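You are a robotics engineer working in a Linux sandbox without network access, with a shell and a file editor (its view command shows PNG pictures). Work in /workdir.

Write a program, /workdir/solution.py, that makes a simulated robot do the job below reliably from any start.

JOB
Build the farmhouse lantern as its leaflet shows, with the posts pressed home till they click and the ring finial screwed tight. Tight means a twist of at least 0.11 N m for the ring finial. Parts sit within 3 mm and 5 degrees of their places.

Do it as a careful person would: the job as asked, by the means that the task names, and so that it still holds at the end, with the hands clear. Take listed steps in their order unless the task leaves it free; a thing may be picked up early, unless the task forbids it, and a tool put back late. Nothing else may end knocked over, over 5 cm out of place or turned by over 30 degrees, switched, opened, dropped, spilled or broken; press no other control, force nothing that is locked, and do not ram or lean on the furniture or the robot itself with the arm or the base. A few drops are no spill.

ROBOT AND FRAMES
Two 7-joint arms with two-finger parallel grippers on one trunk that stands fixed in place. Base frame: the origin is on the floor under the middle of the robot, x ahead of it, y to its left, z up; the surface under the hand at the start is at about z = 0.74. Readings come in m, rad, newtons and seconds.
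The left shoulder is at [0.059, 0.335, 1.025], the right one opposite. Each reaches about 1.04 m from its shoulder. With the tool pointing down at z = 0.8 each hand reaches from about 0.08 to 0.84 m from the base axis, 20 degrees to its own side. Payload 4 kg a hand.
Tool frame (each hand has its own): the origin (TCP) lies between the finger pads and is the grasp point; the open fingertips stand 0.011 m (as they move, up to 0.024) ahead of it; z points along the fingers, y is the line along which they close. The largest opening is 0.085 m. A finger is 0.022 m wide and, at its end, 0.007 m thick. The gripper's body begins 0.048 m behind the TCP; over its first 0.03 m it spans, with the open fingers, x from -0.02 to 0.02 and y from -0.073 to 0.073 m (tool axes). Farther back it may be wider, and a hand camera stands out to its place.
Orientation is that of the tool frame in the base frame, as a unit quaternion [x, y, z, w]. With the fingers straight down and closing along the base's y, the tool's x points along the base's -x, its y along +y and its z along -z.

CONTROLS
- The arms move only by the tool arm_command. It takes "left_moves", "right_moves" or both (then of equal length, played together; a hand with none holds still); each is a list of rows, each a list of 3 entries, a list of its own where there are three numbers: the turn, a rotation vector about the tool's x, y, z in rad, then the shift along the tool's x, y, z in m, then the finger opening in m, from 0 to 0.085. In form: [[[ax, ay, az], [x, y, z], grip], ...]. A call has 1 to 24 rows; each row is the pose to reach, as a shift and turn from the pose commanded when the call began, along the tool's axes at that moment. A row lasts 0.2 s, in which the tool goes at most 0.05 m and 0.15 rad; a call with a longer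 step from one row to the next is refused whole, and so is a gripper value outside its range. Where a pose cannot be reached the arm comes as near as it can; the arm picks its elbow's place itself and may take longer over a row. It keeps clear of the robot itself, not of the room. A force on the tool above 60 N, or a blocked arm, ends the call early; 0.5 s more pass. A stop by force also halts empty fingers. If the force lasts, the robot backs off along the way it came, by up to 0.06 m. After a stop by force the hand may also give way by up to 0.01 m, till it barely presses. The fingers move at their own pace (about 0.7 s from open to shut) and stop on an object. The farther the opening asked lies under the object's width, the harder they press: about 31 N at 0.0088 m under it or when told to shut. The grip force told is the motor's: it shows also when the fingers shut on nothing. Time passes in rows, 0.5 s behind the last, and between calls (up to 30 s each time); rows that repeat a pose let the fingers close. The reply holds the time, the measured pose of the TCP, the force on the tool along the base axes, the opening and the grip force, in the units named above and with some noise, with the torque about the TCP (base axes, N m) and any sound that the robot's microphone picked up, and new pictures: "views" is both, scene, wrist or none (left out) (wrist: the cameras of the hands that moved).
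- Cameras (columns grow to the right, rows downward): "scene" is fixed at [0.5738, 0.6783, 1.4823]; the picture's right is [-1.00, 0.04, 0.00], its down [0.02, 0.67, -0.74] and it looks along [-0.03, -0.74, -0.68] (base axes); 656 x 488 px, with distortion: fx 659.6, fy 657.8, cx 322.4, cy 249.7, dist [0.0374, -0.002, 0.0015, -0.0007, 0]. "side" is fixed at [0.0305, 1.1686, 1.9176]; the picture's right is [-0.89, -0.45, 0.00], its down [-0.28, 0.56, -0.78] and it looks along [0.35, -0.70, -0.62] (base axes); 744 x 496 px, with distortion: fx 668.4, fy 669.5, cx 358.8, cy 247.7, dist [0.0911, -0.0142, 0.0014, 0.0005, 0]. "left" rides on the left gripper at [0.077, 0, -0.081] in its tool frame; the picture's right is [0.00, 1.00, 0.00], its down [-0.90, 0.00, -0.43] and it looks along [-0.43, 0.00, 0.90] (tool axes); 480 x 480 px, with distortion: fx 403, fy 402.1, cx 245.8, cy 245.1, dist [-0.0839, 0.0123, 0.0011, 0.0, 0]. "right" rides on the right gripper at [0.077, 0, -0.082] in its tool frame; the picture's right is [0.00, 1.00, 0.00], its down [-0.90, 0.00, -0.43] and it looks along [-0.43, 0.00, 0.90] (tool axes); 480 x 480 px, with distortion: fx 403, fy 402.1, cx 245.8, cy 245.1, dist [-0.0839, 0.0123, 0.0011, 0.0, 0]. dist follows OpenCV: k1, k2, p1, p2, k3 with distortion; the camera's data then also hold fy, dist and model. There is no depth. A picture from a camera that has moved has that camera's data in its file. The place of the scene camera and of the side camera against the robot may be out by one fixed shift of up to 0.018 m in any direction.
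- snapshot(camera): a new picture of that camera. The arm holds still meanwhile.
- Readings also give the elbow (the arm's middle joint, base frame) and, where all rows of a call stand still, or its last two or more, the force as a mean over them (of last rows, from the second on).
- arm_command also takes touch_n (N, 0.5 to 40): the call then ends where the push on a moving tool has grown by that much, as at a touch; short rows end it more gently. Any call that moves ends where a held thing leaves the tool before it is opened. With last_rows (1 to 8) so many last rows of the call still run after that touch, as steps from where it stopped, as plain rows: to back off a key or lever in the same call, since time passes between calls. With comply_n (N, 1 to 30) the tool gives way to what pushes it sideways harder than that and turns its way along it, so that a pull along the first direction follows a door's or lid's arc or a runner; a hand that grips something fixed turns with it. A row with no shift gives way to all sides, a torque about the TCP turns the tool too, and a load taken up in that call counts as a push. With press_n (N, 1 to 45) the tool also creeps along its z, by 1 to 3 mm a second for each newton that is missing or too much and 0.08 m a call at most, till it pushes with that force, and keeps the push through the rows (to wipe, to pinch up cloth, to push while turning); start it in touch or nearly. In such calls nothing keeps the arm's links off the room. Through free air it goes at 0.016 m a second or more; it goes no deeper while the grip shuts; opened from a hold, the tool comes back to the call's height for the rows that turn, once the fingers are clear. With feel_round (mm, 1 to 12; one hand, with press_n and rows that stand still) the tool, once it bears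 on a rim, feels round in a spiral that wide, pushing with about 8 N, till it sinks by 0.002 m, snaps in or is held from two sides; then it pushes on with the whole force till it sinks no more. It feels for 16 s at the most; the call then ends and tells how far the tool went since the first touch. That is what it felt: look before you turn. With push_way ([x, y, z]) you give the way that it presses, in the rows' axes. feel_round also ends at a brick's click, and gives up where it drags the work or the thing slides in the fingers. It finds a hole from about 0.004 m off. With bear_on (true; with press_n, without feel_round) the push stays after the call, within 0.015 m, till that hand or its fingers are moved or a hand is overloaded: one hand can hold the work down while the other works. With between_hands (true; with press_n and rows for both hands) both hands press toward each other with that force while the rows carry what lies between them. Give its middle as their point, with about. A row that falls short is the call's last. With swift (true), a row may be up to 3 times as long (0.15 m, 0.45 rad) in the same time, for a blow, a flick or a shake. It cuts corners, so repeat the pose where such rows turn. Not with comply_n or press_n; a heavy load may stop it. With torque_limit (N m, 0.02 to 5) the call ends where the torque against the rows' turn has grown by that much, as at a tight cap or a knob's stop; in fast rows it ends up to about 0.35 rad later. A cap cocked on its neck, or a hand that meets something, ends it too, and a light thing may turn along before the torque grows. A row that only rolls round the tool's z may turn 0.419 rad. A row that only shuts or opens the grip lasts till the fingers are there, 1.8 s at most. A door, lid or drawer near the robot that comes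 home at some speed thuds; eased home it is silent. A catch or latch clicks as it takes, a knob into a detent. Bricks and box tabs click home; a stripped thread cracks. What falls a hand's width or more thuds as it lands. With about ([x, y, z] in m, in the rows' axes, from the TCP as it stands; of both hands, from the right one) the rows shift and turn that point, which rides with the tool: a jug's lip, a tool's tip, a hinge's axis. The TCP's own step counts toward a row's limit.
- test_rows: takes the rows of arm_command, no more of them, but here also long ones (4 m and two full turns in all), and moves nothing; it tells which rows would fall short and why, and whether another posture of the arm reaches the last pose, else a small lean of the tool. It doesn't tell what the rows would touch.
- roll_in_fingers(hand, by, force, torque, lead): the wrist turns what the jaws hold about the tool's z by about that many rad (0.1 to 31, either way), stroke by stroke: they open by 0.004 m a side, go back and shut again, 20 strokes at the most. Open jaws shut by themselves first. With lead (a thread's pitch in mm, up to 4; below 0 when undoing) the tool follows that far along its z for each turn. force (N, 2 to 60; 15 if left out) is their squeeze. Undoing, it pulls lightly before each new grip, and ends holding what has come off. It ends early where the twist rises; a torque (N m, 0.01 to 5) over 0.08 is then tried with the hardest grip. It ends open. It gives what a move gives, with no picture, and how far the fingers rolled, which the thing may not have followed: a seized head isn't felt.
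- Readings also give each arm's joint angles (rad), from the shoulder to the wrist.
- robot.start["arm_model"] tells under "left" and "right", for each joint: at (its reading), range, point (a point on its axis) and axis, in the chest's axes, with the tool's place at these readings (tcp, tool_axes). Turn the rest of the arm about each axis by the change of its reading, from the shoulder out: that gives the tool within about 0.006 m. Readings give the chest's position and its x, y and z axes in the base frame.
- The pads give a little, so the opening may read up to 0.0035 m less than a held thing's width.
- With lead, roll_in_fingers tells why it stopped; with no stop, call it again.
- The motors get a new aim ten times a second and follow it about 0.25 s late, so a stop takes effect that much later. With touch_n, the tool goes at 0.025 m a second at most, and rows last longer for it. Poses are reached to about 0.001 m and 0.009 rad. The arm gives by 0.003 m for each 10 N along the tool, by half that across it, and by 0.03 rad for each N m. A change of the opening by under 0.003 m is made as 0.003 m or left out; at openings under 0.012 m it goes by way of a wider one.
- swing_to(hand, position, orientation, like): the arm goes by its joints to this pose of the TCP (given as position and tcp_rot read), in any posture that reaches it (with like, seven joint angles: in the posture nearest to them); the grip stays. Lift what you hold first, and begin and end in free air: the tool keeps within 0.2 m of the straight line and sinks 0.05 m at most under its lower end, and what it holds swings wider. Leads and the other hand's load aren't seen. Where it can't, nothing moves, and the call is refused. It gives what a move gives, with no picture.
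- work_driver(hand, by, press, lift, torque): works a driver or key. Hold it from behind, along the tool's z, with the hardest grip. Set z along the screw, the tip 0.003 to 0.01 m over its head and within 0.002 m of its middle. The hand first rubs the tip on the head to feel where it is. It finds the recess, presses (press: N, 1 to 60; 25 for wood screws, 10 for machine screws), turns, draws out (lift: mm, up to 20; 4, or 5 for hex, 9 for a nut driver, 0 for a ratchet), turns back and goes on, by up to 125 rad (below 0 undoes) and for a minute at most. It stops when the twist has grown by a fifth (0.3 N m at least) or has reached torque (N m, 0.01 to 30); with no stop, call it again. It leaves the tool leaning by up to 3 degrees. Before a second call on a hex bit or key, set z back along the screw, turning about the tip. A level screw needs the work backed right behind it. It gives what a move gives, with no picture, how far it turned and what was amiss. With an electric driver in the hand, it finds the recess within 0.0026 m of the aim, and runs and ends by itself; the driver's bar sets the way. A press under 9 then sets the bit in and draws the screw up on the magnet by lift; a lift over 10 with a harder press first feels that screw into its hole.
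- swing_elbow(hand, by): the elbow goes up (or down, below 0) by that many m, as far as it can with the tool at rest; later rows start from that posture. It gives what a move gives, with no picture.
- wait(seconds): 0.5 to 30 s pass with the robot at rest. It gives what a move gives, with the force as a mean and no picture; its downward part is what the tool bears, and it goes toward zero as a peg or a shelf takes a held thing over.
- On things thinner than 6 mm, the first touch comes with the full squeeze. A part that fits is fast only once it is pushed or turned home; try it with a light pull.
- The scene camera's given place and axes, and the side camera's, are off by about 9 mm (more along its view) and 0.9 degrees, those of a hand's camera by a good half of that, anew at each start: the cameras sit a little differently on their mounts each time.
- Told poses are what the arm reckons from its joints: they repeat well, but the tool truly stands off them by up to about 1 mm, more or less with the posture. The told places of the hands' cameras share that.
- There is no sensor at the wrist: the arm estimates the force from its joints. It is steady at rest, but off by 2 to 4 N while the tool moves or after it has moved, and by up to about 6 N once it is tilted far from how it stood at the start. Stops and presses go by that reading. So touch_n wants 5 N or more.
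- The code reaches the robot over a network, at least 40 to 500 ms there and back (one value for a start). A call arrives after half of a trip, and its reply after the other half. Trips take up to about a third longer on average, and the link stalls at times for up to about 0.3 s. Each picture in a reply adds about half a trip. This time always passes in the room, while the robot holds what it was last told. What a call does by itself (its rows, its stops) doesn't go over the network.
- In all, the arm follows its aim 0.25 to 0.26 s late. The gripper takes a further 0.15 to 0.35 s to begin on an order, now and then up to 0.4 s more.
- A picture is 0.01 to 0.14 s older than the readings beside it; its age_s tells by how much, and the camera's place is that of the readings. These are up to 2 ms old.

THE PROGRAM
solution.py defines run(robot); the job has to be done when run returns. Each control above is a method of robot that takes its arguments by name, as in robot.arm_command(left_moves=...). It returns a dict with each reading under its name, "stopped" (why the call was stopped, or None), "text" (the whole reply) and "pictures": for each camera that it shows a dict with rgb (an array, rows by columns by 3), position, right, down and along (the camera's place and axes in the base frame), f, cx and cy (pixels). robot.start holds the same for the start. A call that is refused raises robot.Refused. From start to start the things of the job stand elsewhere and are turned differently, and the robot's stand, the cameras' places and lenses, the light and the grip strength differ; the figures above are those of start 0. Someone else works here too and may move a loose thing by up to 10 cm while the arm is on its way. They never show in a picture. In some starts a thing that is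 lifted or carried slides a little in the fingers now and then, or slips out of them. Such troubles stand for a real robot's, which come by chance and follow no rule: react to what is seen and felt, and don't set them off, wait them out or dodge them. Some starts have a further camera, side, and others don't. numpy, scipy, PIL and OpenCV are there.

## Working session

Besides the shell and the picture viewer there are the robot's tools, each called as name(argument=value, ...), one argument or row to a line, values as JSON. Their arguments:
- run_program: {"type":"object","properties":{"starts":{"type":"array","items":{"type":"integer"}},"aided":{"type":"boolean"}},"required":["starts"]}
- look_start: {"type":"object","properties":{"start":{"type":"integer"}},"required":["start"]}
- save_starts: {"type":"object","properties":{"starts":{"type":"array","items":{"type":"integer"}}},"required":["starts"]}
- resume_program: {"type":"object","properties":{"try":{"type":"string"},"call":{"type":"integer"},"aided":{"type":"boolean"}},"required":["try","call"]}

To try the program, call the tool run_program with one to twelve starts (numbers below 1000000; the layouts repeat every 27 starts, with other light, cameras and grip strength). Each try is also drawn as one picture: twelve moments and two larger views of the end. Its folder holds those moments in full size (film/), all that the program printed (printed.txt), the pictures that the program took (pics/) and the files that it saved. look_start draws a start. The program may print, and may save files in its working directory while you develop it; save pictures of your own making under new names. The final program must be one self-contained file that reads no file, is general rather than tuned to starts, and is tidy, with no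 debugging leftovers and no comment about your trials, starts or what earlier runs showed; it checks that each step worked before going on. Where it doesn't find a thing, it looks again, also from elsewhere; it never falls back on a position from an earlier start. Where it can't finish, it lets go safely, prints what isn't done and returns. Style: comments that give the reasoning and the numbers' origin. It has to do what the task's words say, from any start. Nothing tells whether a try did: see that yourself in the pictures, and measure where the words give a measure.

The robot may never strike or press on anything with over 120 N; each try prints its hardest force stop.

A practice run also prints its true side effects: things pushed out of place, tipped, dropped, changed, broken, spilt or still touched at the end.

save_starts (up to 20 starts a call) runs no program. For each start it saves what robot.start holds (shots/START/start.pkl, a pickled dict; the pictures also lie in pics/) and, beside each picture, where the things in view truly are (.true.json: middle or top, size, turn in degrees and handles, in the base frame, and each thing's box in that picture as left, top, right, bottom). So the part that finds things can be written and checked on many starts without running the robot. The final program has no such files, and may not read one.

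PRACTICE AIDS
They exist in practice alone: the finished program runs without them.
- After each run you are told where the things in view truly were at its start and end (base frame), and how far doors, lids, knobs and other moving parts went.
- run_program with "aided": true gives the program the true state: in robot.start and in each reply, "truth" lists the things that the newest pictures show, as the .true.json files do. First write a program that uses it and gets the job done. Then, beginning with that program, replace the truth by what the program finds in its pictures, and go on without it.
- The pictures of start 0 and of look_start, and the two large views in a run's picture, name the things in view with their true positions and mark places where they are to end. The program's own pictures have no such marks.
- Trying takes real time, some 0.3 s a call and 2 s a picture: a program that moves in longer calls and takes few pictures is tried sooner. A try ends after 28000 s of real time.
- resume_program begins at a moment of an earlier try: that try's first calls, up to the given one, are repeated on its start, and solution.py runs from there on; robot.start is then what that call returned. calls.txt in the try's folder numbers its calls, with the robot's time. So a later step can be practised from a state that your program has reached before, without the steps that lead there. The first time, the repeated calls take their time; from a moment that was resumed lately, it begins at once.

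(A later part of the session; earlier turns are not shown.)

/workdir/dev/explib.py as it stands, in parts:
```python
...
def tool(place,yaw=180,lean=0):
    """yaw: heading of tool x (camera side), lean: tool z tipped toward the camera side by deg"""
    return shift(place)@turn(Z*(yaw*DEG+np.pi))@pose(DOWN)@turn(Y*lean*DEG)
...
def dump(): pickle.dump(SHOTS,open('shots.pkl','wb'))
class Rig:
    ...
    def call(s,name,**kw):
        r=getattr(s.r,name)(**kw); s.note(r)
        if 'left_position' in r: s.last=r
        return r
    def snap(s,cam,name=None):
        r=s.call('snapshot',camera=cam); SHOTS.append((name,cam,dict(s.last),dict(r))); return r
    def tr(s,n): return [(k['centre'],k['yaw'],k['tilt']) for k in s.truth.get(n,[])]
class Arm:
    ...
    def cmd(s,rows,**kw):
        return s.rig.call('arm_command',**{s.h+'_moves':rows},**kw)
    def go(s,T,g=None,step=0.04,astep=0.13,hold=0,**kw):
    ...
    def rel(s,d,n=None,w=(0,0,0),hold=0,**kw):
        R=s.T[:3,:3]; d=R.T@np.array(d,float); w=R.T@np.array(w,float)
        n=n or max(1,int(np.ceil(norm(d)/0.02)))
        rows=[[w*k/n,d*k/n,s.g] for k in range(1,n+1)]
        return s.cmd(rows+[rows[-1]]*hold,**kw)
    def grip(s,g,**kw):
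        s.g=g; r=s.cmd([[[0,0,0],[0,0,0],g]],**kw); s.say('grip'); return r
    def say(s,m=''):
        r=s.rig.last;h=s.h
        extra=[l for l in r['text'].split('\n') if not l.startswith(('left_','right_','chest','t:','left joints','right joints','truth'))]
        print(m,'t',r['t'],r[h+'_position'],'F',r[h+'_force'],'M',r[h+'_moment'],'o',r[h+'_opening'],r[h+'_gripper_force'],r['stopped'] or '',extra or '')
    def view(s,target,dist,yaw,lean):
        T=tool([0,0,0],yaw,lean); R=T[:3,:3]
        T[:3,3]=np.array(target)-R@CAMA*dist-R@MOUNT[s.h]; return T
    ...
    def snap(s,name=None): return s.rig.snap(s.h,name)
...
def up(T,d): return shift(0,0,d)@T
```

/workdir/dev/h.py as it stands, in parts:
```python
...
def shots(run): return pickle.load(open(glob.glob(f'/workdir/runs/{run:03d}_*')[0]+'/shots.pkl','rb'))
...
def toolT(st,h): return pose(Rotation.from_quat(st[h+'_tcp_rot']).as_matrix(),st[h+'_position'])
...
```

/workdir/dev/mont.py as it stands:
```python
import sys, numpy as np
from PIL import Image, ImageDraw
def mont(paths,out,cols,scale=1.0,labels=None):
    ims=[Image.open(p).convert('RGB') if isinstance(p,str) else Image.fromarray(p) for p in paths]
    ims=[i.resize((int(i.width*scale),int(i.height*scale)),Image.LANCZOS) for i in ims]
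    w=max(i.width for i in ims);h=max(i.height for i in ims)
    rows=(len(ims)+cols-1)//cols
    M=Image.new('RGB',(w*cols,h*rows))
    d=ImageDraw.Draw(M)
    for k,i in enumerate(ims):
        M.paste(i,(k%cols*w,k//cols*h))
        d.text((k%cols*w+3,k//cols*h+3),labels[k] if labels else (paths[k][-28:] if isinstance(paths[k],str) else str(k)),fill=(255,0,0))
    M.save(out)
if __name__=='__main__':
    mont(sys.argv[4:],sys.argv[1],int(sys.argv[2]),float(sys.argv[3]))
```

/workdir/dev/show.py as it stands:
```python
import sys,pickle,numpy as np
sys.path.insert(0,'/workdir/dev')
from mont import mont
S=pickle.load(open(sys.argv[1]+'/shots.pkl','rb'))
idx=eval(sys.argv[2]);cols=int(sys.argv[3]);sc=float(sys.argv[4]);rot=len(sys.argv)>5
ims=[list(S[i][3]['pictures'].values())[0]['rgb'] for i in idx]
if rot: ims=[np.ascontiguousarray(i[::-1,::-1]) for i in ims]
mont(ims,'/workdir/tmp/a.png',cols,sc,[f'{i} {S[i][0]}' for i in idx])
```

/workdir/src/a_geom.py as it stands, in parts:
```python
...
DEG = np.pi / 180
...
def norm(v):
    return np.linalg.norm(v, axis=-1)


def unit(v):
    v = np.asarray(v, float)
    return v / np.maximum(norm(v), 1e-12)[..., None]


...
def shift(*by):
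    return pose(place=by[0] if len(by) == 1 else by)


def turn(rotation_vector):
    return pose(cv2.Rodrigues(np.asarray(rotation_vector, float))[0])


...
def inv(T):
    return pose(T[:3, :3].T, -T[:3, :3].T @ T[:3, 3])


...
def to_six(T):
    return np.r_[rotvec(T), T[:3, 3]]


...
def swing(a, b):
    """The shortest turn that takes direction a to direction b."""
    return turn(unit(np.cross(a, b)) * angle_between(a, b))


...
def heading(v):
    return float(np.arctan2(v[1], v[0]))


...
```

View /workdir/tmp/b.png

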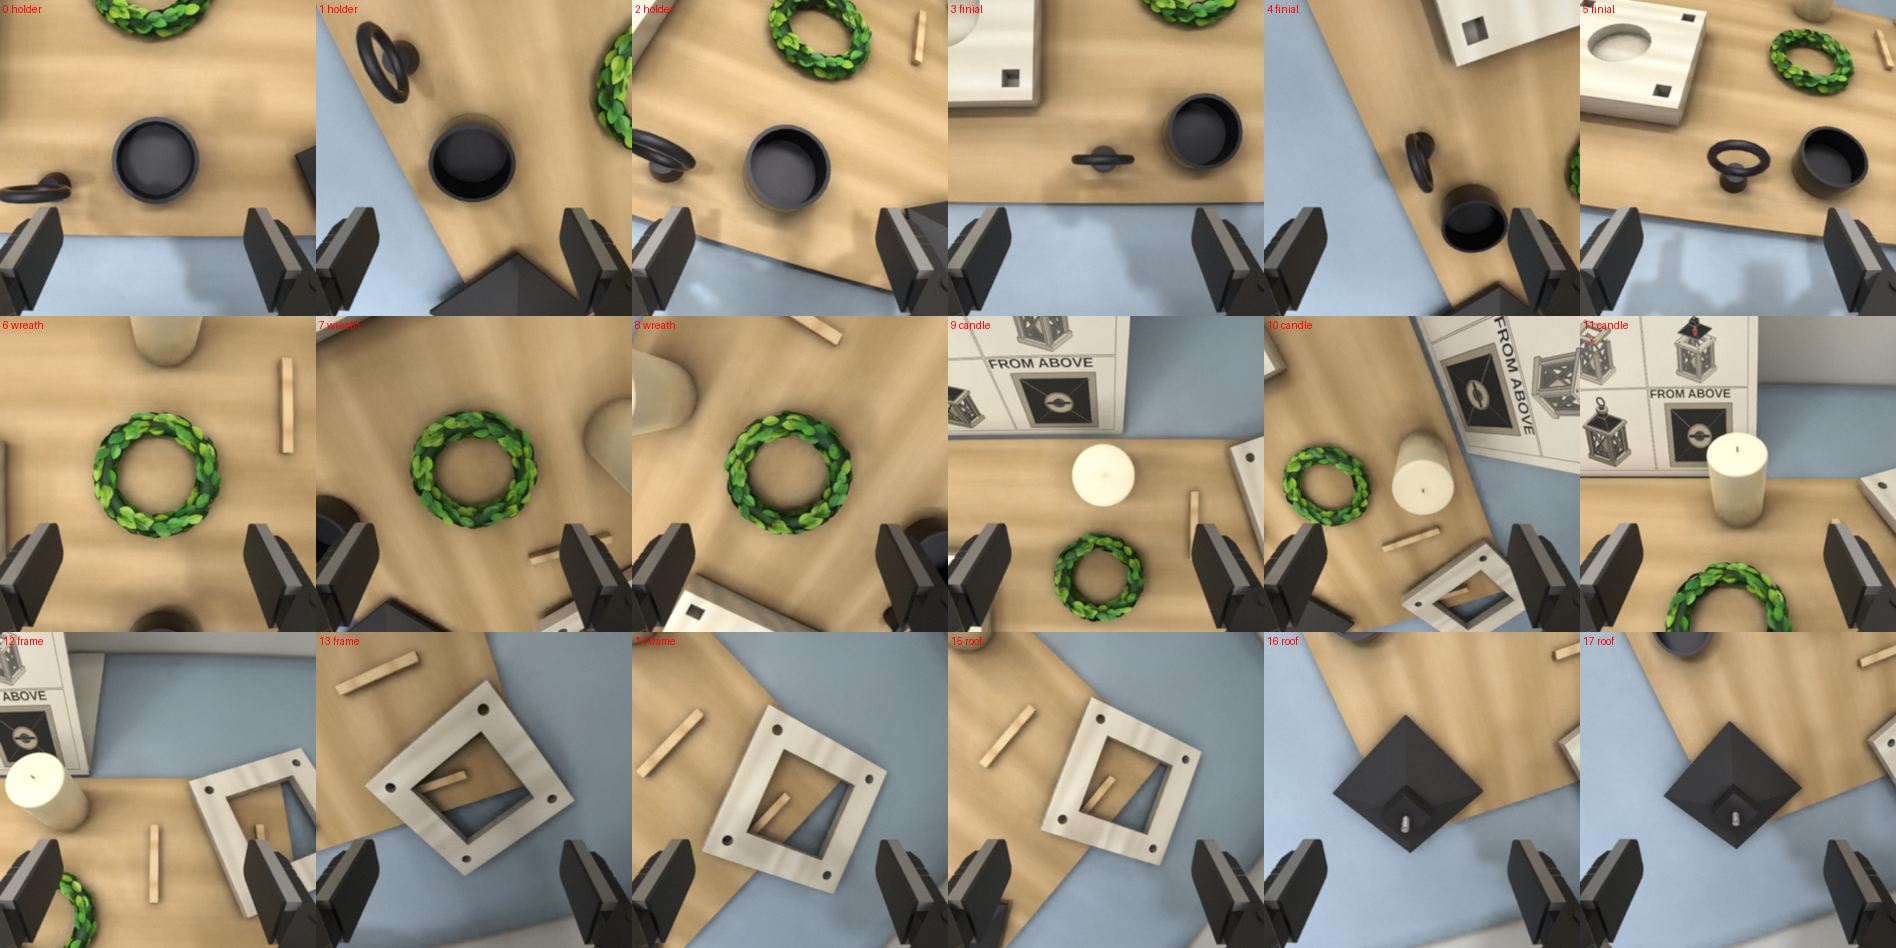

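View /workdir/tmp/a.png

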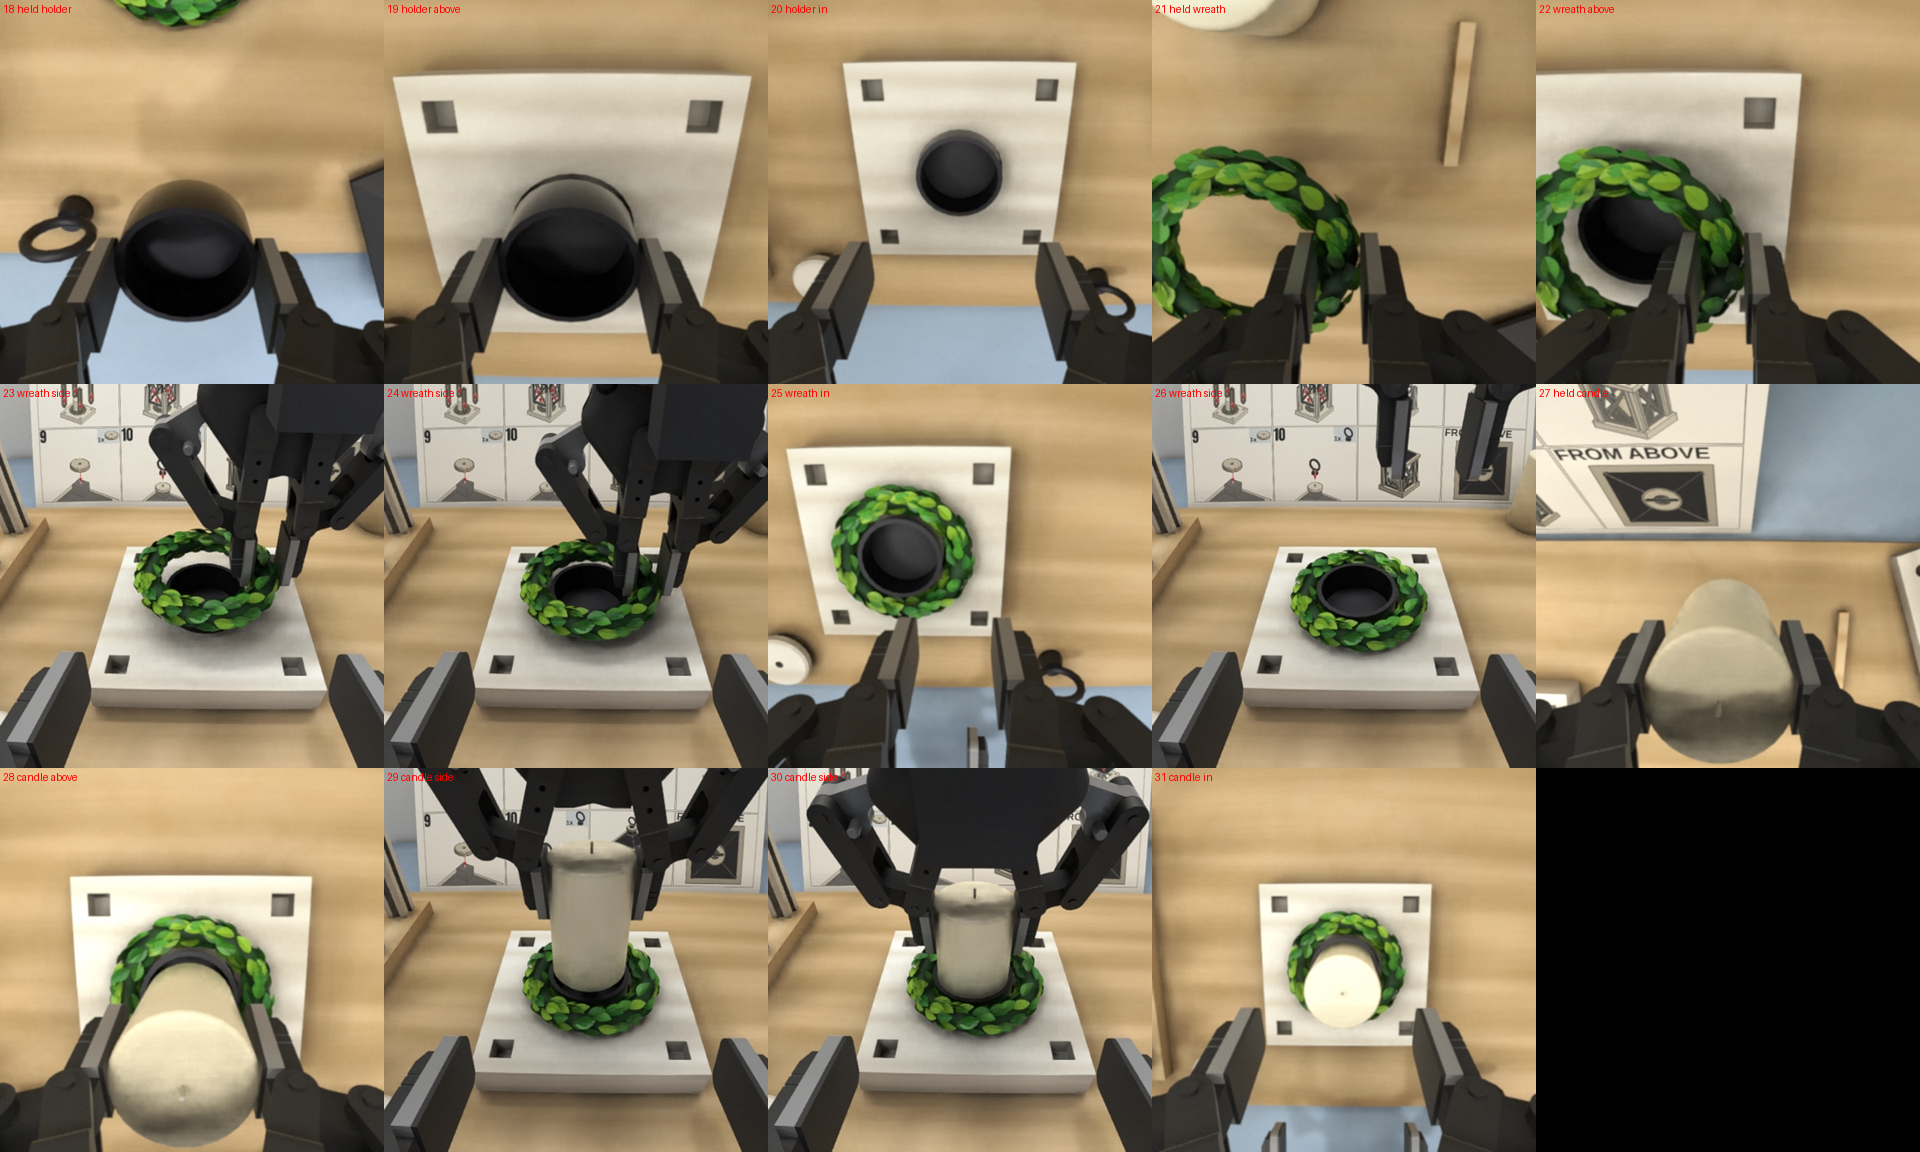

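```bash
cd /workdir; python3 - <<'E'
exec(open('/workdir/dev/h.py').read())
np.set_printoptions(precision=3)
S=shots(7)
for i,(n,c,st,r) in enumerate(S):
    T=toolT(st,c);W=T[:3,3]-0.3095*T[:3,2];Sh=np.array([0.06,0.33 if c=='left' else -0.33,1.0248])
    print(i,n,c,st['t'],'W',W,round(norm(W-Sh),3),'E',st[c+'_elbow'],st[c+'_joint angles'])
E
```

```text
0 holder right 15.7 W [ 0.358 -0.206  1.108] 0.333 E [0.226, -0.2149, 1.394] [0.635, 0.497, 0.323, 2.253, 0.438, 0.005, -0.815]
1 holder right 20.2 W [ 0.519 -0.209  1.145] 0.489 E [0.33, -0.3599, 1.3461] [-0.089, 0.71, -0.543, 1.693, 0.454, 0.867, 0.579]
2 holder right 27.4 W [ 0.258 -0.205  1.036] 0.235 E [0.4651, -0.4401, 1.0608] [-0.239, 1.499, -1.496, 2.531, 2.197, 1.969, -1.815]
3 finial right 30.6 W [ 0.335 -0.132  1.129] 0.355 E [0.4461, -0.4238, 1.1638] [-0.208, 1.25, -1.623, 2.145, 1.679, 1.606, -1.946]
4 finial right 35.0 W [ 0.5   -0.132  1.165] 0.503 E [0.4571, -0.4389, 1.113] [-0.237, 1.375, -1.733, 1.632, 1.363, 1.719, -0.199]
5 finial right 40.2 W [ 0.181 -0.131  0.994] 0.235 E [0.451, -0.2159, 1.1301] [0.305, 1.332, -1.094, 2.531, 2.108, 2.044, -2.681]
6 wreath right 43.4 W [ 0.487 -0.204  1.12 ] 0.455 E [0.416, -0.5069, 1.1632] [-0.433, 1.25, -1.48, 1.806, 1.716, 1.319, -1.422]
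7 wreath right 47.8 W [ 0.655 -0.195  1.156] 0.624 E [0.455, -0.4359, 1.1249] [-0.234, 1.344, -1.541, 1.096, 1.351, 1.655, 0.353]
8 wreath right 53.5 W [ 0.618 -0.144  1.151] 0.601 E [0.444, -0.405, 1.181] [-0.166, 1.206, -1.295, 1.215, 1.293, 1.532, -2.03]
9 candle right 57.7 W [ 0.596 -0.207  1.195] 0.575 E [0.4191, -0.466, 1.198] [-0.335, 1.161, -1.431, 1.332, 1.504, 1.304, -1.018]
10 candle right 62.2 W [ 0.753 -0.192  1.226] 0.735 E [0.4588, -0.26, 1.1401] [0.199, 1.309, -1.379, 0.023, 1.374, 1.805, 0.956]
11 candle right 68.2 W [ 0.38  -0.208  0.999] 0.344 E [0.4371, -0.4948, 1.114] [-0.389, 1.37, -1.225, 2.183, 2.691, 1.564, -2.012]
12 frame right 70.8 W [ 0.456 -0.299  1.102] 0.404 E [0.3529, -0.582, 1.191] [-0.684, 1.178, -1.396, 1.981, 2.15, 1.112, -1.566]
13 frame right 75.9 W [ 0.753 -0.393  1.204] 0.718 E [0.4479, -0.4419, 1.1448] [-0.255, 1.297, -1.361, 0.41, 1.272, 1.744, 1.072]
14 frame right 79.4 W [ 0.597 -0.385  1.178] 0.561 E [0.3529, -0.583, 1.191] [-0.684, 1.178, -1.429, 1.393, 1.398, 1.21, 0.105]
15 roof right 81.4 W [ 0.575 -0.381  1.206] 0.548 E [0.333, -0.5823, 1.223] [-0.716, 1.096, -1.426, 1.45, 1.333, 1.199, 0.019]
16 roof right 84.8 W [ 0.51  -0.338  1.233] 0.496 E [0.312, -0.5832, 1.2471] [-0.756, 1.03, -1.552, 1.658, 1.044, 1.492, 0.351]
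17 roof right 86.9 W [ 0.485 -0.334  1.257] 0.485 E [0.2929, -0.5831, 1.268] [-0.791, 0.97, -1.595, 1.698, 1.023, 1.464, 0.279]
18 held holder right 94.9 W [ 0.521 -0.204  1.155] 0.495 E [0.375, -0.455, 1.2751] [-0.353, 0.948, -1.133, 1.662, 0.93, 1.169, -1.03]
19 holder above right 98.2 W [ 0.612 -0.016  1.123] 0.643 E [0.446, -0.2759, 1.183] [0.161, 1.197, -1.026, 1.002, 0.944, 1.36, -0.99]
20 holder in right 103.8 W [ 0.612 -0.016  1.195] 0.657 E [0.43, -0.273, 1.216] [0.176, 1.112, -1.052, 0.916, 0.89, 1.485, -0.942]
21 held wreath right 109.1 W [ 0.653 -0.238  1.145] 0.612 E [0.4201, -0.4388, 1.2131] [-0.272, 1.122, -1.066, 1.166, 0.946, 1.339, -0.705]
22 wreath above right 112.3 W [ 0.611 -0.051  1.13 ] 0.626 E [0.442, -0.3069, 1.199] [0.08, 1.155, -1.023, 1.091, 0.935, 1.333, -0.969]
23 wreath side left 118.5 W [ 0.202 -0.017  0.922] 0.389 E [0.041, -0.0571, 1.1891] [1.635, 1.162, 0.635, 2.08, -1.246, -0.752, -0.192]
24 wreath side left 120.9 W [ 0.203 -0.017  0.922] 0.389 E [0.042, -0.0569, 1.1891] [1.635, 1.161, 0.635, 2.08, -1.243, -0.752, -0.194]
25 wreath in right 123.3 W [ 0.61  -0.051  1.2  ] 0.642 E [0.426, -0.3039, 1.231] [0.094, 1.072, -1.051, 1.009, 0.874, 1.457, -0.92]
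26 wreath side left 123.3 W [ 0.203 -0.017  0.922] 0.389 E [0.042, -0.0569, 1.1891] [1.635, 1.161, 0.635, 2.08, -1.243, -0.752, -0.194]
27 held candle right 129.5 W [ 0.677 -0.206  1.19 ] 0.65 E [0.427, -0.3941, 1.2209] [-0.15, 1.098, -1.028, 0.958, 1.042, 1.246, -0.663]
28 candle above right 132.9 W [ 0.529 -0.016  1.153] 0.579 E [0.409, -0.2871, 1.2562] [0.145, 1.002, -0.949, 1.319, 1.079, 1.122, -1.241]
29 candle side left 132.9 W [ 0.203 -0.017  0.922] 0.389 E [0.042, -0.0569, 1.1891] [1.635, 1.161, 0.635, 2.08, -1.243, -0.752, -0.194]
30 candle side left 136.3 W [ 0.202 -0.017  0.922] 0.389 E [0.042, -0.0569, 1.1891] [1.635, 1.161, 0.635, 2.08, -1.243, -0.752, -0.194]
31 candle in right 139.2 W [ 0.529 -0.015  1.227] 0.6 E [0.39, -0.291, 1.283] [0.141, 0.922, -1.009, 1.222, 1.0, 1.258, -1.148]
```

View /workdir/runs/007_start21/film.png

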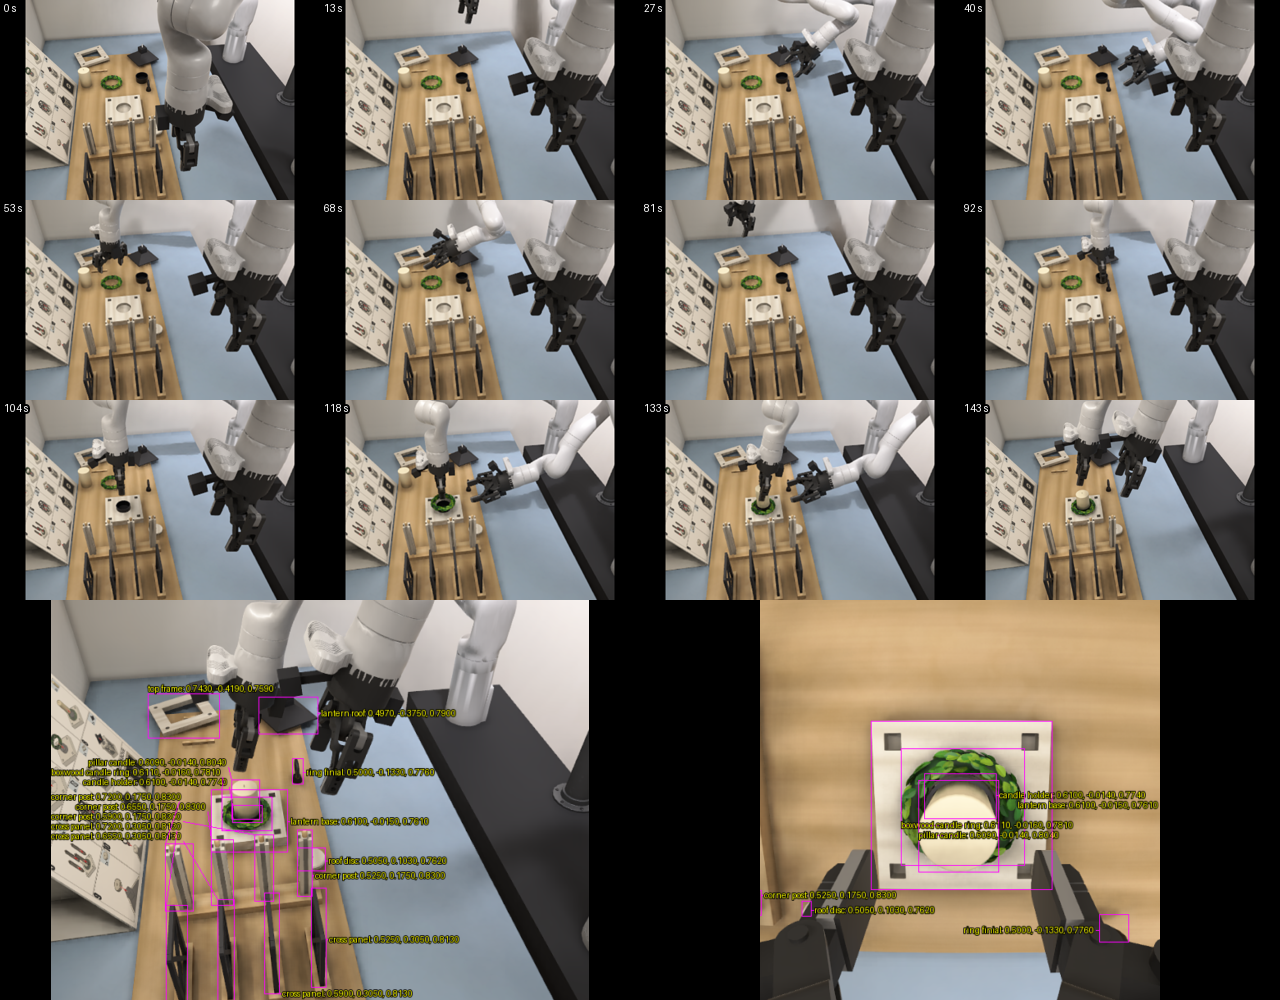

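```bash
cd /workdir; python3 - <<'E'
s=open('dev/explib.py').read()
s=s.replace("'right joints','truth'))]","'right joints','truth','hardest','stops so far','stopped in'))]").replace("r['stopped'] or ''","(r['stopped'] or '')[:90]")
open('dev/explib.py','w').write(s)
E
cat src/a_geom.py dev/explib.py > solution.py; cat >> solution.py <<'E'
def run(robot):
    G=Rig(robot);L,R=G.L,G.R
    B=np.array([0.61,-0.015,0.773])
    R.go(tool([0.55,-0.28,1.0],0,0),g=0.085)
    r=G.call('swing_elbow',hand='right',by=0.3);print(r['right_elbow'],r['right_joint angles'],r['t'],r['text'].split('\n')[-5:])
    r=G.call('swing_elbow',hand='left',by=0.3);print(r['left_elbow'],r['left_joint angles'],r['t'])
    R.go(R.view(B+[0,0,0.06],0.30,90,80));print(G.last['right_elbow'],G.last['right_joint angles'])
    for k,(x,sx,sy) in enumerate([(0.525,1,-1),(0.59,-1,-1),(0.655,1,1),(0.72,-1,1)]):
        T=tool([x,0.175,0.885],0,15)
        L.go(up(T,0.09),g=0.045);
        if k==0: L.snap('post rack')
        L.go(T);L.grip(0.005);L.go(up(T,0.07));L.say('lifted');L.snap('held post');print(G.last['left_elbow'],G.last['left_joint angles'])
        L.go(up(T,0.19))
        T=tool([0.61+sx*0.052,-0.015+sy*0.052,0.889],0,15)
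        L.go(up(T,0.185));L.go(up(T,0.024),hold=2);L.say('above');L.snap('post above');R.snap('post side')
        L.rel([0,0,-0.03],n=12,touch_n=6);L.say('touch')
        if k==0:
            R.snap('post touch')
            for j in range(8):
                L.rel([0,0,-0.0015],n=1,hold=2);L.say('push')
                if G.last['left_force'][2]>30: break
        else:
            way=L.T[:3,:3].T@[0,0,-1]
            r=L.cmd([[[0,0,0],[0,0,0],L.g]]*8,press_n=25,push_way=way,**({'feel_round':3} if k>1 else {}));L.say('press')
        print(G.tr('corner post'))
        L.grip(0.04);L.go(up(L.T,0.06));R.snap('post in');print(G.tr('corner post'),G.tr('lantern base'))
    dump()
E
```

```text
(no output)
```

resume_program(
  try="007_start21",
  call=104,
  aided=true,
)

```text
start 21: the program ran to its end; ended at 272 s after 73 calls; force stops 0; side effects: none; picture: runs/008_start21/film.png
truly, at the start (base frame, m): candle holder middle [0.52, -0.205, 0.762], turned -90.0 degrees; boxwood candle ring middle [0.652, -0.201, 0.757], turned -96.0 degrees; pillar candle middle [0.758, -0.207, 0.788], turned 4.0 degrees; cross panel middle [0.525, 0.305, 0.813], turned -90.0 degrees; cross panel middle [0.59, 0.305, 0.813], turned -90.0 degrees; cross panel middle [0.655, 0.305, 0.813], turned -90.0 degrees; cross panel middle [0.72, 0.305, 0.813], turned -90.0 degrees; top frame middle [0.743, -0.419, 0.759], turned -161.0 degrees; lantern roof middle [0.497, -0.375, 0.79], turned -155.0 degrees; roof disc middle [0.505, 0.103, 0.762], turned -90.0 degrees; corner post middle [0.525, 0.175, 0.83], turned -90.0 degrees; corner post middle [0.59, 0.175, 0.83], turned -90.0 degrees; corner post middle [0.655, 0.175, 0.83], turned -90.0 degrees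; corner post middle [0.72, 0.175, 0.83], turned -90.0 degrees; ring finial middle [0.5, -0.133, 0.776], turned -90.0 degrees; lantern base middle [0.61, -0.015, 0.761], turned -90.0 degrees
truly, at the end (base frame, m): candle holder middle [0.61, -0.014, 0.774], turned -91.0 degrees; boxwood candle ring middle [0.611, -0.016, 0.781], turned -95.0 degrees; pillar candle middle [0.61, -0.014, 0.804], turned 4.0 degrees; cross panel middle [0.525, 0.305, 0.813], turned -90.0 degrees; cross panel middle [0.59, 0.305, 0.813], turned -90.0 degrees; cross panel middle [0.655, 0.305, 0.813], turned -90.0 degrees; cross panel middle [0.72, 0.305, 0.813], turned -90.0 degrees; top frame middle [0.743, -0.419, 0.759], turned -161.0 degrees; lantern roof middle [0.497, -0.375, 0.79], turned -155.0 degrees; roof disc middle [0.505, 0.103, 0.762], turned -90.0 degrees; corner post middle [0.662, -0.067, 0.839], turned -90.0 degrees; corner post middle [0.558, -0.067, 0.838], turned -90.0 degrees; corner post middle [0.662, 0.037, 0.839], turned -90.0 degrees; corner post middle [0.558, 0.037, 0.839], turned -91.0 degrees; ring finial middle [0.5, -0.133, 0.776], turned -90.0 degrees; lantern base middle [0.61, -0.015, 0.761], turned -90.0 degrees
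, -0.3] M [-0.38, -0.18, -0.18] o 0.0399 0.0  
[([0.662, -0.067, 0.839], -91.0, 0), ([0.558, -0.067, 0.838], -90.0, 0), ([0.655, 0.175, 0.83], -90.0, 0), ([0.72, 0.175, 0.83], -90.0, 0)] [([0.61, -0.015, 0.761], -90.0, 0)]
grip t 207.7 [0.6555, 0.1764, 0.8845] F [-0.8, 1.0, 0.9] M [-0.23, -0.17, -0.12] o 0.0199 23.7  
lifted t 209.5 [0.6551, 0.1741, 0.9544] F [-1.2, 3.1, 0.6] M [-0.29, -0.41, -0.21] o 0.0199 24.2  
[0.2731, 0.149, 1.3389] [0.731, 0.716, 0.82, 1.342, -0.545, 1.04, 0.105]
above t 216.1 [0.6616, 0.0355, 0.9132] F [-0.4, 0.2, 0.4] M [0.02, -0.18, 0.01] o 0.0199 23.8  
touch t 218.5 [0.662, 0.0357, 0.9035] F [-0.2, -0.4, 0.9] M [0.03, -0.08, -0.08] o 0.0199 23.4 stopped in row 7 (left hand): the force on the tool changed by as much as was asked; the c 
press t 235.7 [0.6624, 0.0339, 0.9018] F [0.0, 3.8, 8.8] M [-0.07, -0.11, -0.23] o 0.0199 23.7  ['the left tool went since the first touch: [0.0005, -0.0016, -0.0016]']
[([0.662, -0.067, 0.839], -91.0, 0), ([0.558, -0.067, 0.838], -90.0, 0), ([0.662, 0.034, 0.849], -91.0, 1), ([0.72, 0.175, 0.83], -90.0, 0)]
grip t 237.3 [0.6623, 0.034, 0.9018] F [-1.0, 1.8, 0.9] M [-0.29, -0.09, -0.26] o 0.0403 0.1  
[([0.662, -0.067, 0.839], -91.0, 0), ([0.558, -0.067, 0.838], -90.0, 0), ([0.662, 0.037, 0.839], -90.0, 0), ([0.72, 0.175, 0.83], -90.0, 0)] [([0.61, -0.015, 0.761], -90.0, 0)]
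grip t 242.8 [0.7205, 0.1757, 0.8854] F [-1.3, 1.5, -0.5] M [-0.32, -0.39, -0.12] o 0.0199 24.1  
lifted t 243.8 [0.7196, 0.1749, 0.9549] F [-0.6, 0.6, -0.4] M [-0.11, -0.04, -0.08] o 0.0199 23.8  
[0.3289, 0.1649, 1.3029] [0.572, 0.84, 0.731, 1.045, -0.541, 1.164, 0.054]
above t 249.2 [0.5585, 0.0369, 0.9128] F [-0.4, 1.0, 0.2] M [-0.26, -0.13, -0.19] o 0.0199 23.9  
touch t 252.1 [0.559, 0.0369, 0.8947] F [-0.3, 0.6, 1.4] M [-0.19, -0.18, -0.21] o 0.0199 23.8 stopped in row 9 (left hand): the force on the tool changed by as much as was asked; the c 
press t 269.3 [0.5604, 0.0384, 0.893] F [-0.6, -2.5, 7.1] M [-0.06, -0.15, 0.14] o 0.0199 24.0  ['the left tool went since the first touch: [0.0015, 0.0016, -0.0017]']
[([0.662, -0.067, 0.839], -90.0, 0), ([0.558, -0.067, 0.838], -90.0, 0), ([0.662, 0.037, 0.839], -90.0, 0), ([0.559, 0.038, 0.839], -91.0, 1)]
grip t 271.1 [0.5601, 0.0386, 0.8932] F [0.2, -0.4, -0.5] M [0.04, -0.16, 0.11] o 0.0403 0.0  
[([0.662, -0.067, 0.839], -90.0, 0), ([0.558, -0.067, 0.838], -90.0, 0), ([0.662, 0.037, 0.839], -90.0, 0), ([0.558, 0.037, 0.839], -91.0, 0)] [([0.61, -0.015, 0.761], -90.0, 0)]
```

```bash
cd /workdir; head -34 runs/008_start21/printed.txt | cut -c1-220; python3 dev/show.py runs/008_start21 "range(0,10)" 5 0.8
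```

```text
[0.2588, -0.361, 1.3939] [-0.127, 0.504, -0.374, 1.379, 0.188, 1.292, -0.255] 148.5 ['right hand out of reach, approached as far as the arm can: row 1', 'chest position: [-0.0, -0.0001, 1.0246]', 'chest axes: [[1.0, 0.0,
[0.0951, 0.229, 1.4319] [1.323, 0.243, 1.19, 1.778, -0.206, 0.932, -0.082] 149.9
right STOP stopped in row 18 (right hand): the arm was blocked (upper arm on something outside); the commanded pose is now the measured one
[0.324, -0.571, 1.2461] [-0.719, 1.028, -0.953, 1.408, -0.23, 1.059, 1.319]
grip t 159.7 [0.5244, 0.1758, 0.8857] F [0.4, 1.6, 0.8] M [-0.18, -0.23, -0.17] o 0.0199 24.0  
lifted t 160.7 [0.5251, 0.1755, 0.9542] F [0.2, 2.1, -0.6] M [-0.24, -0.25, -0.07] o 0.0199 23.6  
[0.1648, 0.1589, 1.3949] [1.058, 0.483, 0.988, 1.789, -0.48, 0.857, 0.105]
['left hand out of reach, approached as far as the arm can: row 7 (row 7: joint 4 at its end (1 is at the shoulder); short by 0.006 m and 0.0 rad)']
above t 167.7 [0.662, -0.0666, 0.9126] F [-0.5, -0.7, 1.2] M [0.01, -0.04, -0.15] o 0.0199 24.3  
touch t 170.8 [0.6618, -0.0668, 0.8949] F [-0.3, 0.4, 2.0] M [-0.04, -0.15, 0.0] o 0.0199 24.2 stopped in row 11 (left hand): the force on the tool changed by as much as was asked; the  
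push t 172.2 [0.6618, -0.0668, 0.8948] F [-0.2, 0.3, 3.9] M [-0.04, -0.15, 0.0] o 0.0199 23.7  
push t 173.5 [0.6618, -0.0668, 0.8948] F [-0.6, 0.5, 6.4] M [-0.01, -0.1, 0.0] o 0.0199 23.7  
push t 174.7 [0.6618, -0.0668, 0.8948] F [-0.8, 0.6, 7.6] M [0.01, -0.08, 0.01] o 0.0199 23.3  
push t 175.9 [0.662, -0.0668, 0.8947] F [-1.2, 1.0, 9.8] M [0.04, -0.04, 0.01] o 0.0199 24.0  
push t 177.1 [0.6618, -0.0667, 0.8947] F [-0.4, 0.7, 10.7] M [0.04, -0.03, -0.05] o 0.0199 23.9  
push t 178.3 [0.6622, -0.067, 0.8946] F [-0.4, 1.9, 12.6] M [-0.09, 0.1, -0.12] o 0.0199 23.6  
push t 179.6 [0.6623, -0.0669, 0.8945] F [-0.4, 1.7, 13.5] M [-0.1, 0.1, -0.12] o 0.0199 23.8  
push t 180.8 [0.6625, -0.0668, 0.8944] F [-0.6, 1.7, 14.4] M [-0.1, 0.07, -0.12] o 0.0199 23.9  
[([0.663, -0.067, 0.839], -90.0, 0), ([0.59, 0.175, 0.83], -90.0, 0), ([0.655, 0.175, 0.83], -90.0, 0), ([0.72, 0.175, 0.83], -90.0, 0)]
grip t 182.4 [0.6631, -0.0672, 0.8945] F [0.0, 0.9, 1.2] M [-0.25, -0.02, -0.19] o 0.0403 0.0  
[([0.662, -0.067, 0.839], -91.0, 0), ([0.59, 0.175, 0.83], -90.0, 0), ([0.655, 0.175, 0.83], -90.0, 0), ([0.72, 0.175, 0.83], -90.0, 0)] [([0.61, -0.015, 0.761], -90.0, 0)]
grip t 188.3 [0.5904, 0.1753, 0.8851] F [-0.3, 1.8, 1.8] M [-0.28, 0.0, -0.24] o 0.0199 23.2  
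lifted t 189.3 [0.5904, 0.1755, 0.9552] F [0.7, 1.7, -0.4] M [-0.13, -0.14, -0.11] o 0.0199 23.9  
[0.2181, 0.148, 1.3688] [0.888, 0.599, 0.908, 1.585, -0.532, 0.941, 0.133]
above t 194.9 [0.5576, -0.0667, 0.9134] F [-1.4, 1.0, 0.1] M [-0.16, -0.48, 0.01] o 0.0199 23.6  
touch t 198.0 [0.5585, -0.0667, 0.8943] F [-1.2, 1.7, 1.1] M [-0.04, -0.29, 0.0] o 0.0199 23.8 stopped in row 11 (left hand): the force on the tool changed by as much as was asked; the  
press t 200.2 [0.5597, -0.0665, 0.8797] F [-0.4, 3.6, 12.1] M [-0.21, -0.25, -0.2] o 0.0199 23.5  ['heard: snap']
[([0.662, -0.067, 0.839], -91.0, 0), ([0.558, -0.067, 0.838], -90.0, 0), ([0.655, 0.175, 0.83], -90.0, 0), ([0.72, 0.175, 0.83], -90.0, 0)]
grip t 201.8 [0.5596, -0.0664, 0.8796] F [-0.2, 2.3, -0.3] M [-0.38, -0.18, -0.18] o 0.0399 0.0  
[([0.662, -0.067, 0.839], -91.0, 0), ([0.558, -0.067, 0.838], -90.0, 0), ([0.655, 0.175, 0.83], -90.0, 0), ([0.72, 0.175, 0.83], -90.0, 0)] [([0.61, -0.015, 0.761], -90.0, 0)]
grip t 207.7 [0.6555, 0.1764, 0.8845] F [-0.8, 1.0, 0.9] M [-0.23, -0.17, -0.12] o 0.0199 23.7  
lifted t 209.5 [0.6551, 0.1741, 0.9544] F [-1.2, 3.1, 0.6] M [-0.29, -0.41, -0.21] o 0.0199 24.2  
[0.2731, 0.149, 1.3389] [0.731, 0.716, 0.82, 1.342, -0.545, 1.04, 0.105]
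above t 216.1 [0.6616, 0.0355, 0.9132] F [-0.4, 0.2, 0.4] M [0.02, -0.18, 0.01] o 0.0199 23.8  
```

View /workdir/tmp/a.png

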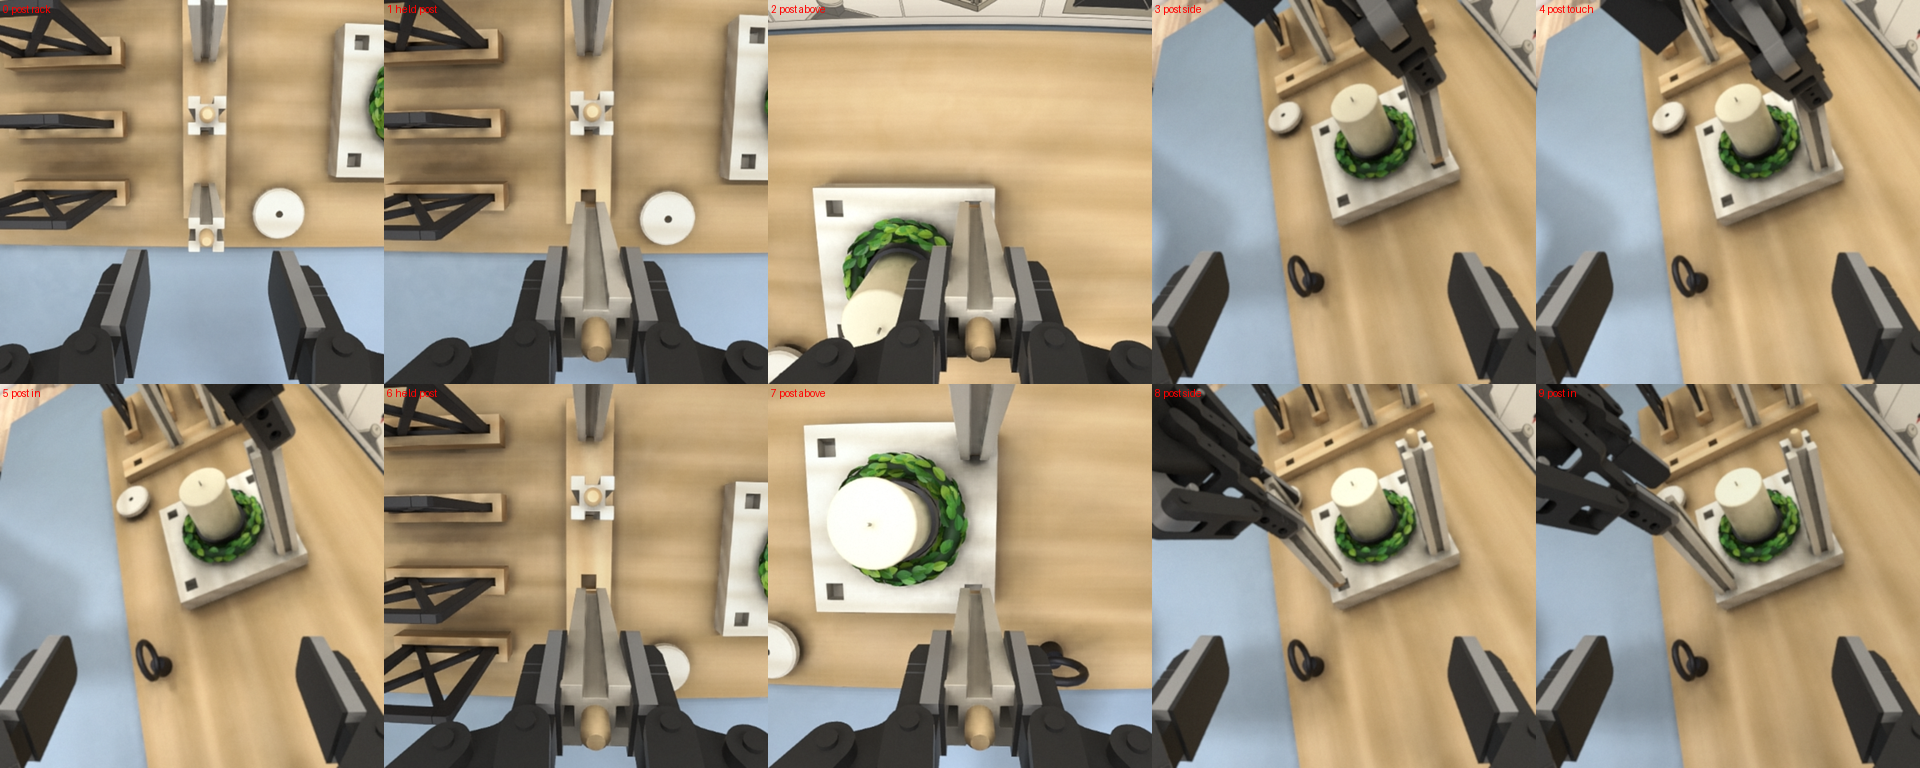

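```bash
cd /workdir; cat >> dev/explib.py <<'E'
def Rz(a): return turn(Z*a)[:3,:3]
def Ry(a): return turn(Y*a)[:3,:3]
SIGN={'left':np.array([-1,1,1,1,1,1,1]),'right':np.array([1,1,-1,1,-1,1,-1])}
def ik(h,T,sw=0.0,flip=1):
    S=np.array([0.06,0.33 if h=='left' else -0.33,1.0248]);W=T[:3,3]-0.3095*T[:3,2];d=norm(W-S);n=(W-S)/d
    a=(0.4208**2-0.3144**2+d*d)/(2*d);r=np.sqrt(max(0.4208**2-a*a,1e-6))
    upv=unit(Z-n*n[2]);side=np.cross(upv,n)*(1 if h=='left' else -1)
    E=S+a*n+r*(np.cos(sw)*upv+np.sin(sw)*side)
    u=unit(E-S);t1=heading(u);t2=np.arccos(u[2]);R=Rz(t1)@Ry(t2)
    f=R.T@unit(W-E);t3=heading(f);t4=np.arccos(f[2]);R=R@Rz(t3)@Ry(t4)
    M=R.T@T[:3,:3]@Rz(np.pi);t5=heading(M[:,2]*flip);t6=flip*np.arccos(M[2,2]);t7=heading(((Rz(t5)@Ry(t6)).T@M)[:,0])
    return np.array([t1,t2,t3,t4,t5,t6,t7])*SIGN[h],E
def swingto(A,T,sw=0.0,flip=1):
    q,E=ik(A.h,T,sw*DEG,flip);t0=A.rig.last['t']
    try: r=A.rig.call('swing_to',hand=A.h,position=T[:3,3],orientation=Rotation.from_matrix(T[:3,:3]).as_quat(),like=q)
    except Exception as e: print('REFUSED',e,q);return
    D=to_six(inv(T)@A.T)
    print('swing dt',round(r['t']-t0,1),'dq',np.round(r[A.h+'_joint angles']-q,2),'q',np.round(q,2),'err',np.round(D[:3]/DEG,1),np.round(D[3:]*1000,1),r['stopped'] or '',[l for l in r['text'].split('\n') if not l.startswith(('left_','right_','chest','t:','left joints','right joints','truth','hardest','stops so'))] or '')
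Arm.swing=swingto
E
cat src/a_geom.py dev/explib.py > solution.py; cat >> solution.py <<'E'
def run(robot):
    G=Rig(robot);L,R=G.L,G.R;L.g=0.04
    B=np.array([0.61,-0.015,0.773])
    R.swing(tool([0.55,-0.28,1.0],0,0))
    R.swing(R.view(B+[0,0,0.08],0.28,60,75),-15)
    L.swing(tool([0.6,0.05,1.0],0,10))
    for k,(sx,sy,lean) in enumerate([(1,-1,15),(1,1,0),(-1,1,10),(-1,-1,10)]):
        T=tool([0.61+sx*0.052,-0.015+sy*0.052,0.904],0,lean)@shift(0,0,-0.0238)
        L.go(up(T,0.03),g=0.013);L.go(up(T,0.008))
        L.rel([0,0,-0.02],n=8,touch_n=6);L.say('touch');R.snap('press')
        way=L.T[:3,:3].T@[0,0,-1]
        if k==0:
            for j in range(12):
                r=L.rel([0,0,-0.003],n=1,hold=1);L.say('push')
                if G.last['left_force'][2]>30 or 'heard' in r['text']: break
        else:
            r=L.cmd([[[0,0,0],[0,0,0],L.g]]*8,press_n=30,push_way=way);L.say('press')
        L.rel([0,0,0.04]);print(G.tr('corner post'))
    R.snap('posts');print(G.tr('corner post'),G.tr('lantern base'))
    L.swing(tool([0.6,0.25,1.02],0,10))
    # panels
    for k,(x,dx,dy,yaw,lean,pyaw) in enumerate([(0.525,1,0,-90,25,-90),(0.59,-1,0,-90,0,-90),(0.655,0,-1,-90,20,0),(0.72,0,1,-90,10,0)]):
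        T=tool([x,0.305,0.878],-90,lean)@shift(0,0,-0.004)
        L.swing(up(T,0.06));L.grip(0.035);L.snap('panel rack')
        L.go(T);L.grip(0.0);L.go(up(T,0.04));L.say('lifted');L.snap('held panel');print(G.tr('cross panel'))
        L.go(shift(-0.03,0,0.17)@T)
        T=tool([0.61+dx*0.052,-0.015+dy*0.052,0.878+0.024],pyaw,lean)@shift(0,0,-0.004)
        L.swing(up(T,0.155));L.go(up(T,0.136),hold=2);L.say('above');L.snap('panel above');R.snap('panel side')
        L.rel([0,0,-0.14],n=20,touch_n=6);L.say('touch');print(G.tr('cross panel'))
        if L.T[2,3]>T[2,3]+0.005:
            R.snap('stuck');break
        L.grip(0.03);L.go(up(L.T,0.06));R.snap('panel in');print(G.tr('cross panel'))
    dump()
E
```

```text
(no output)
```

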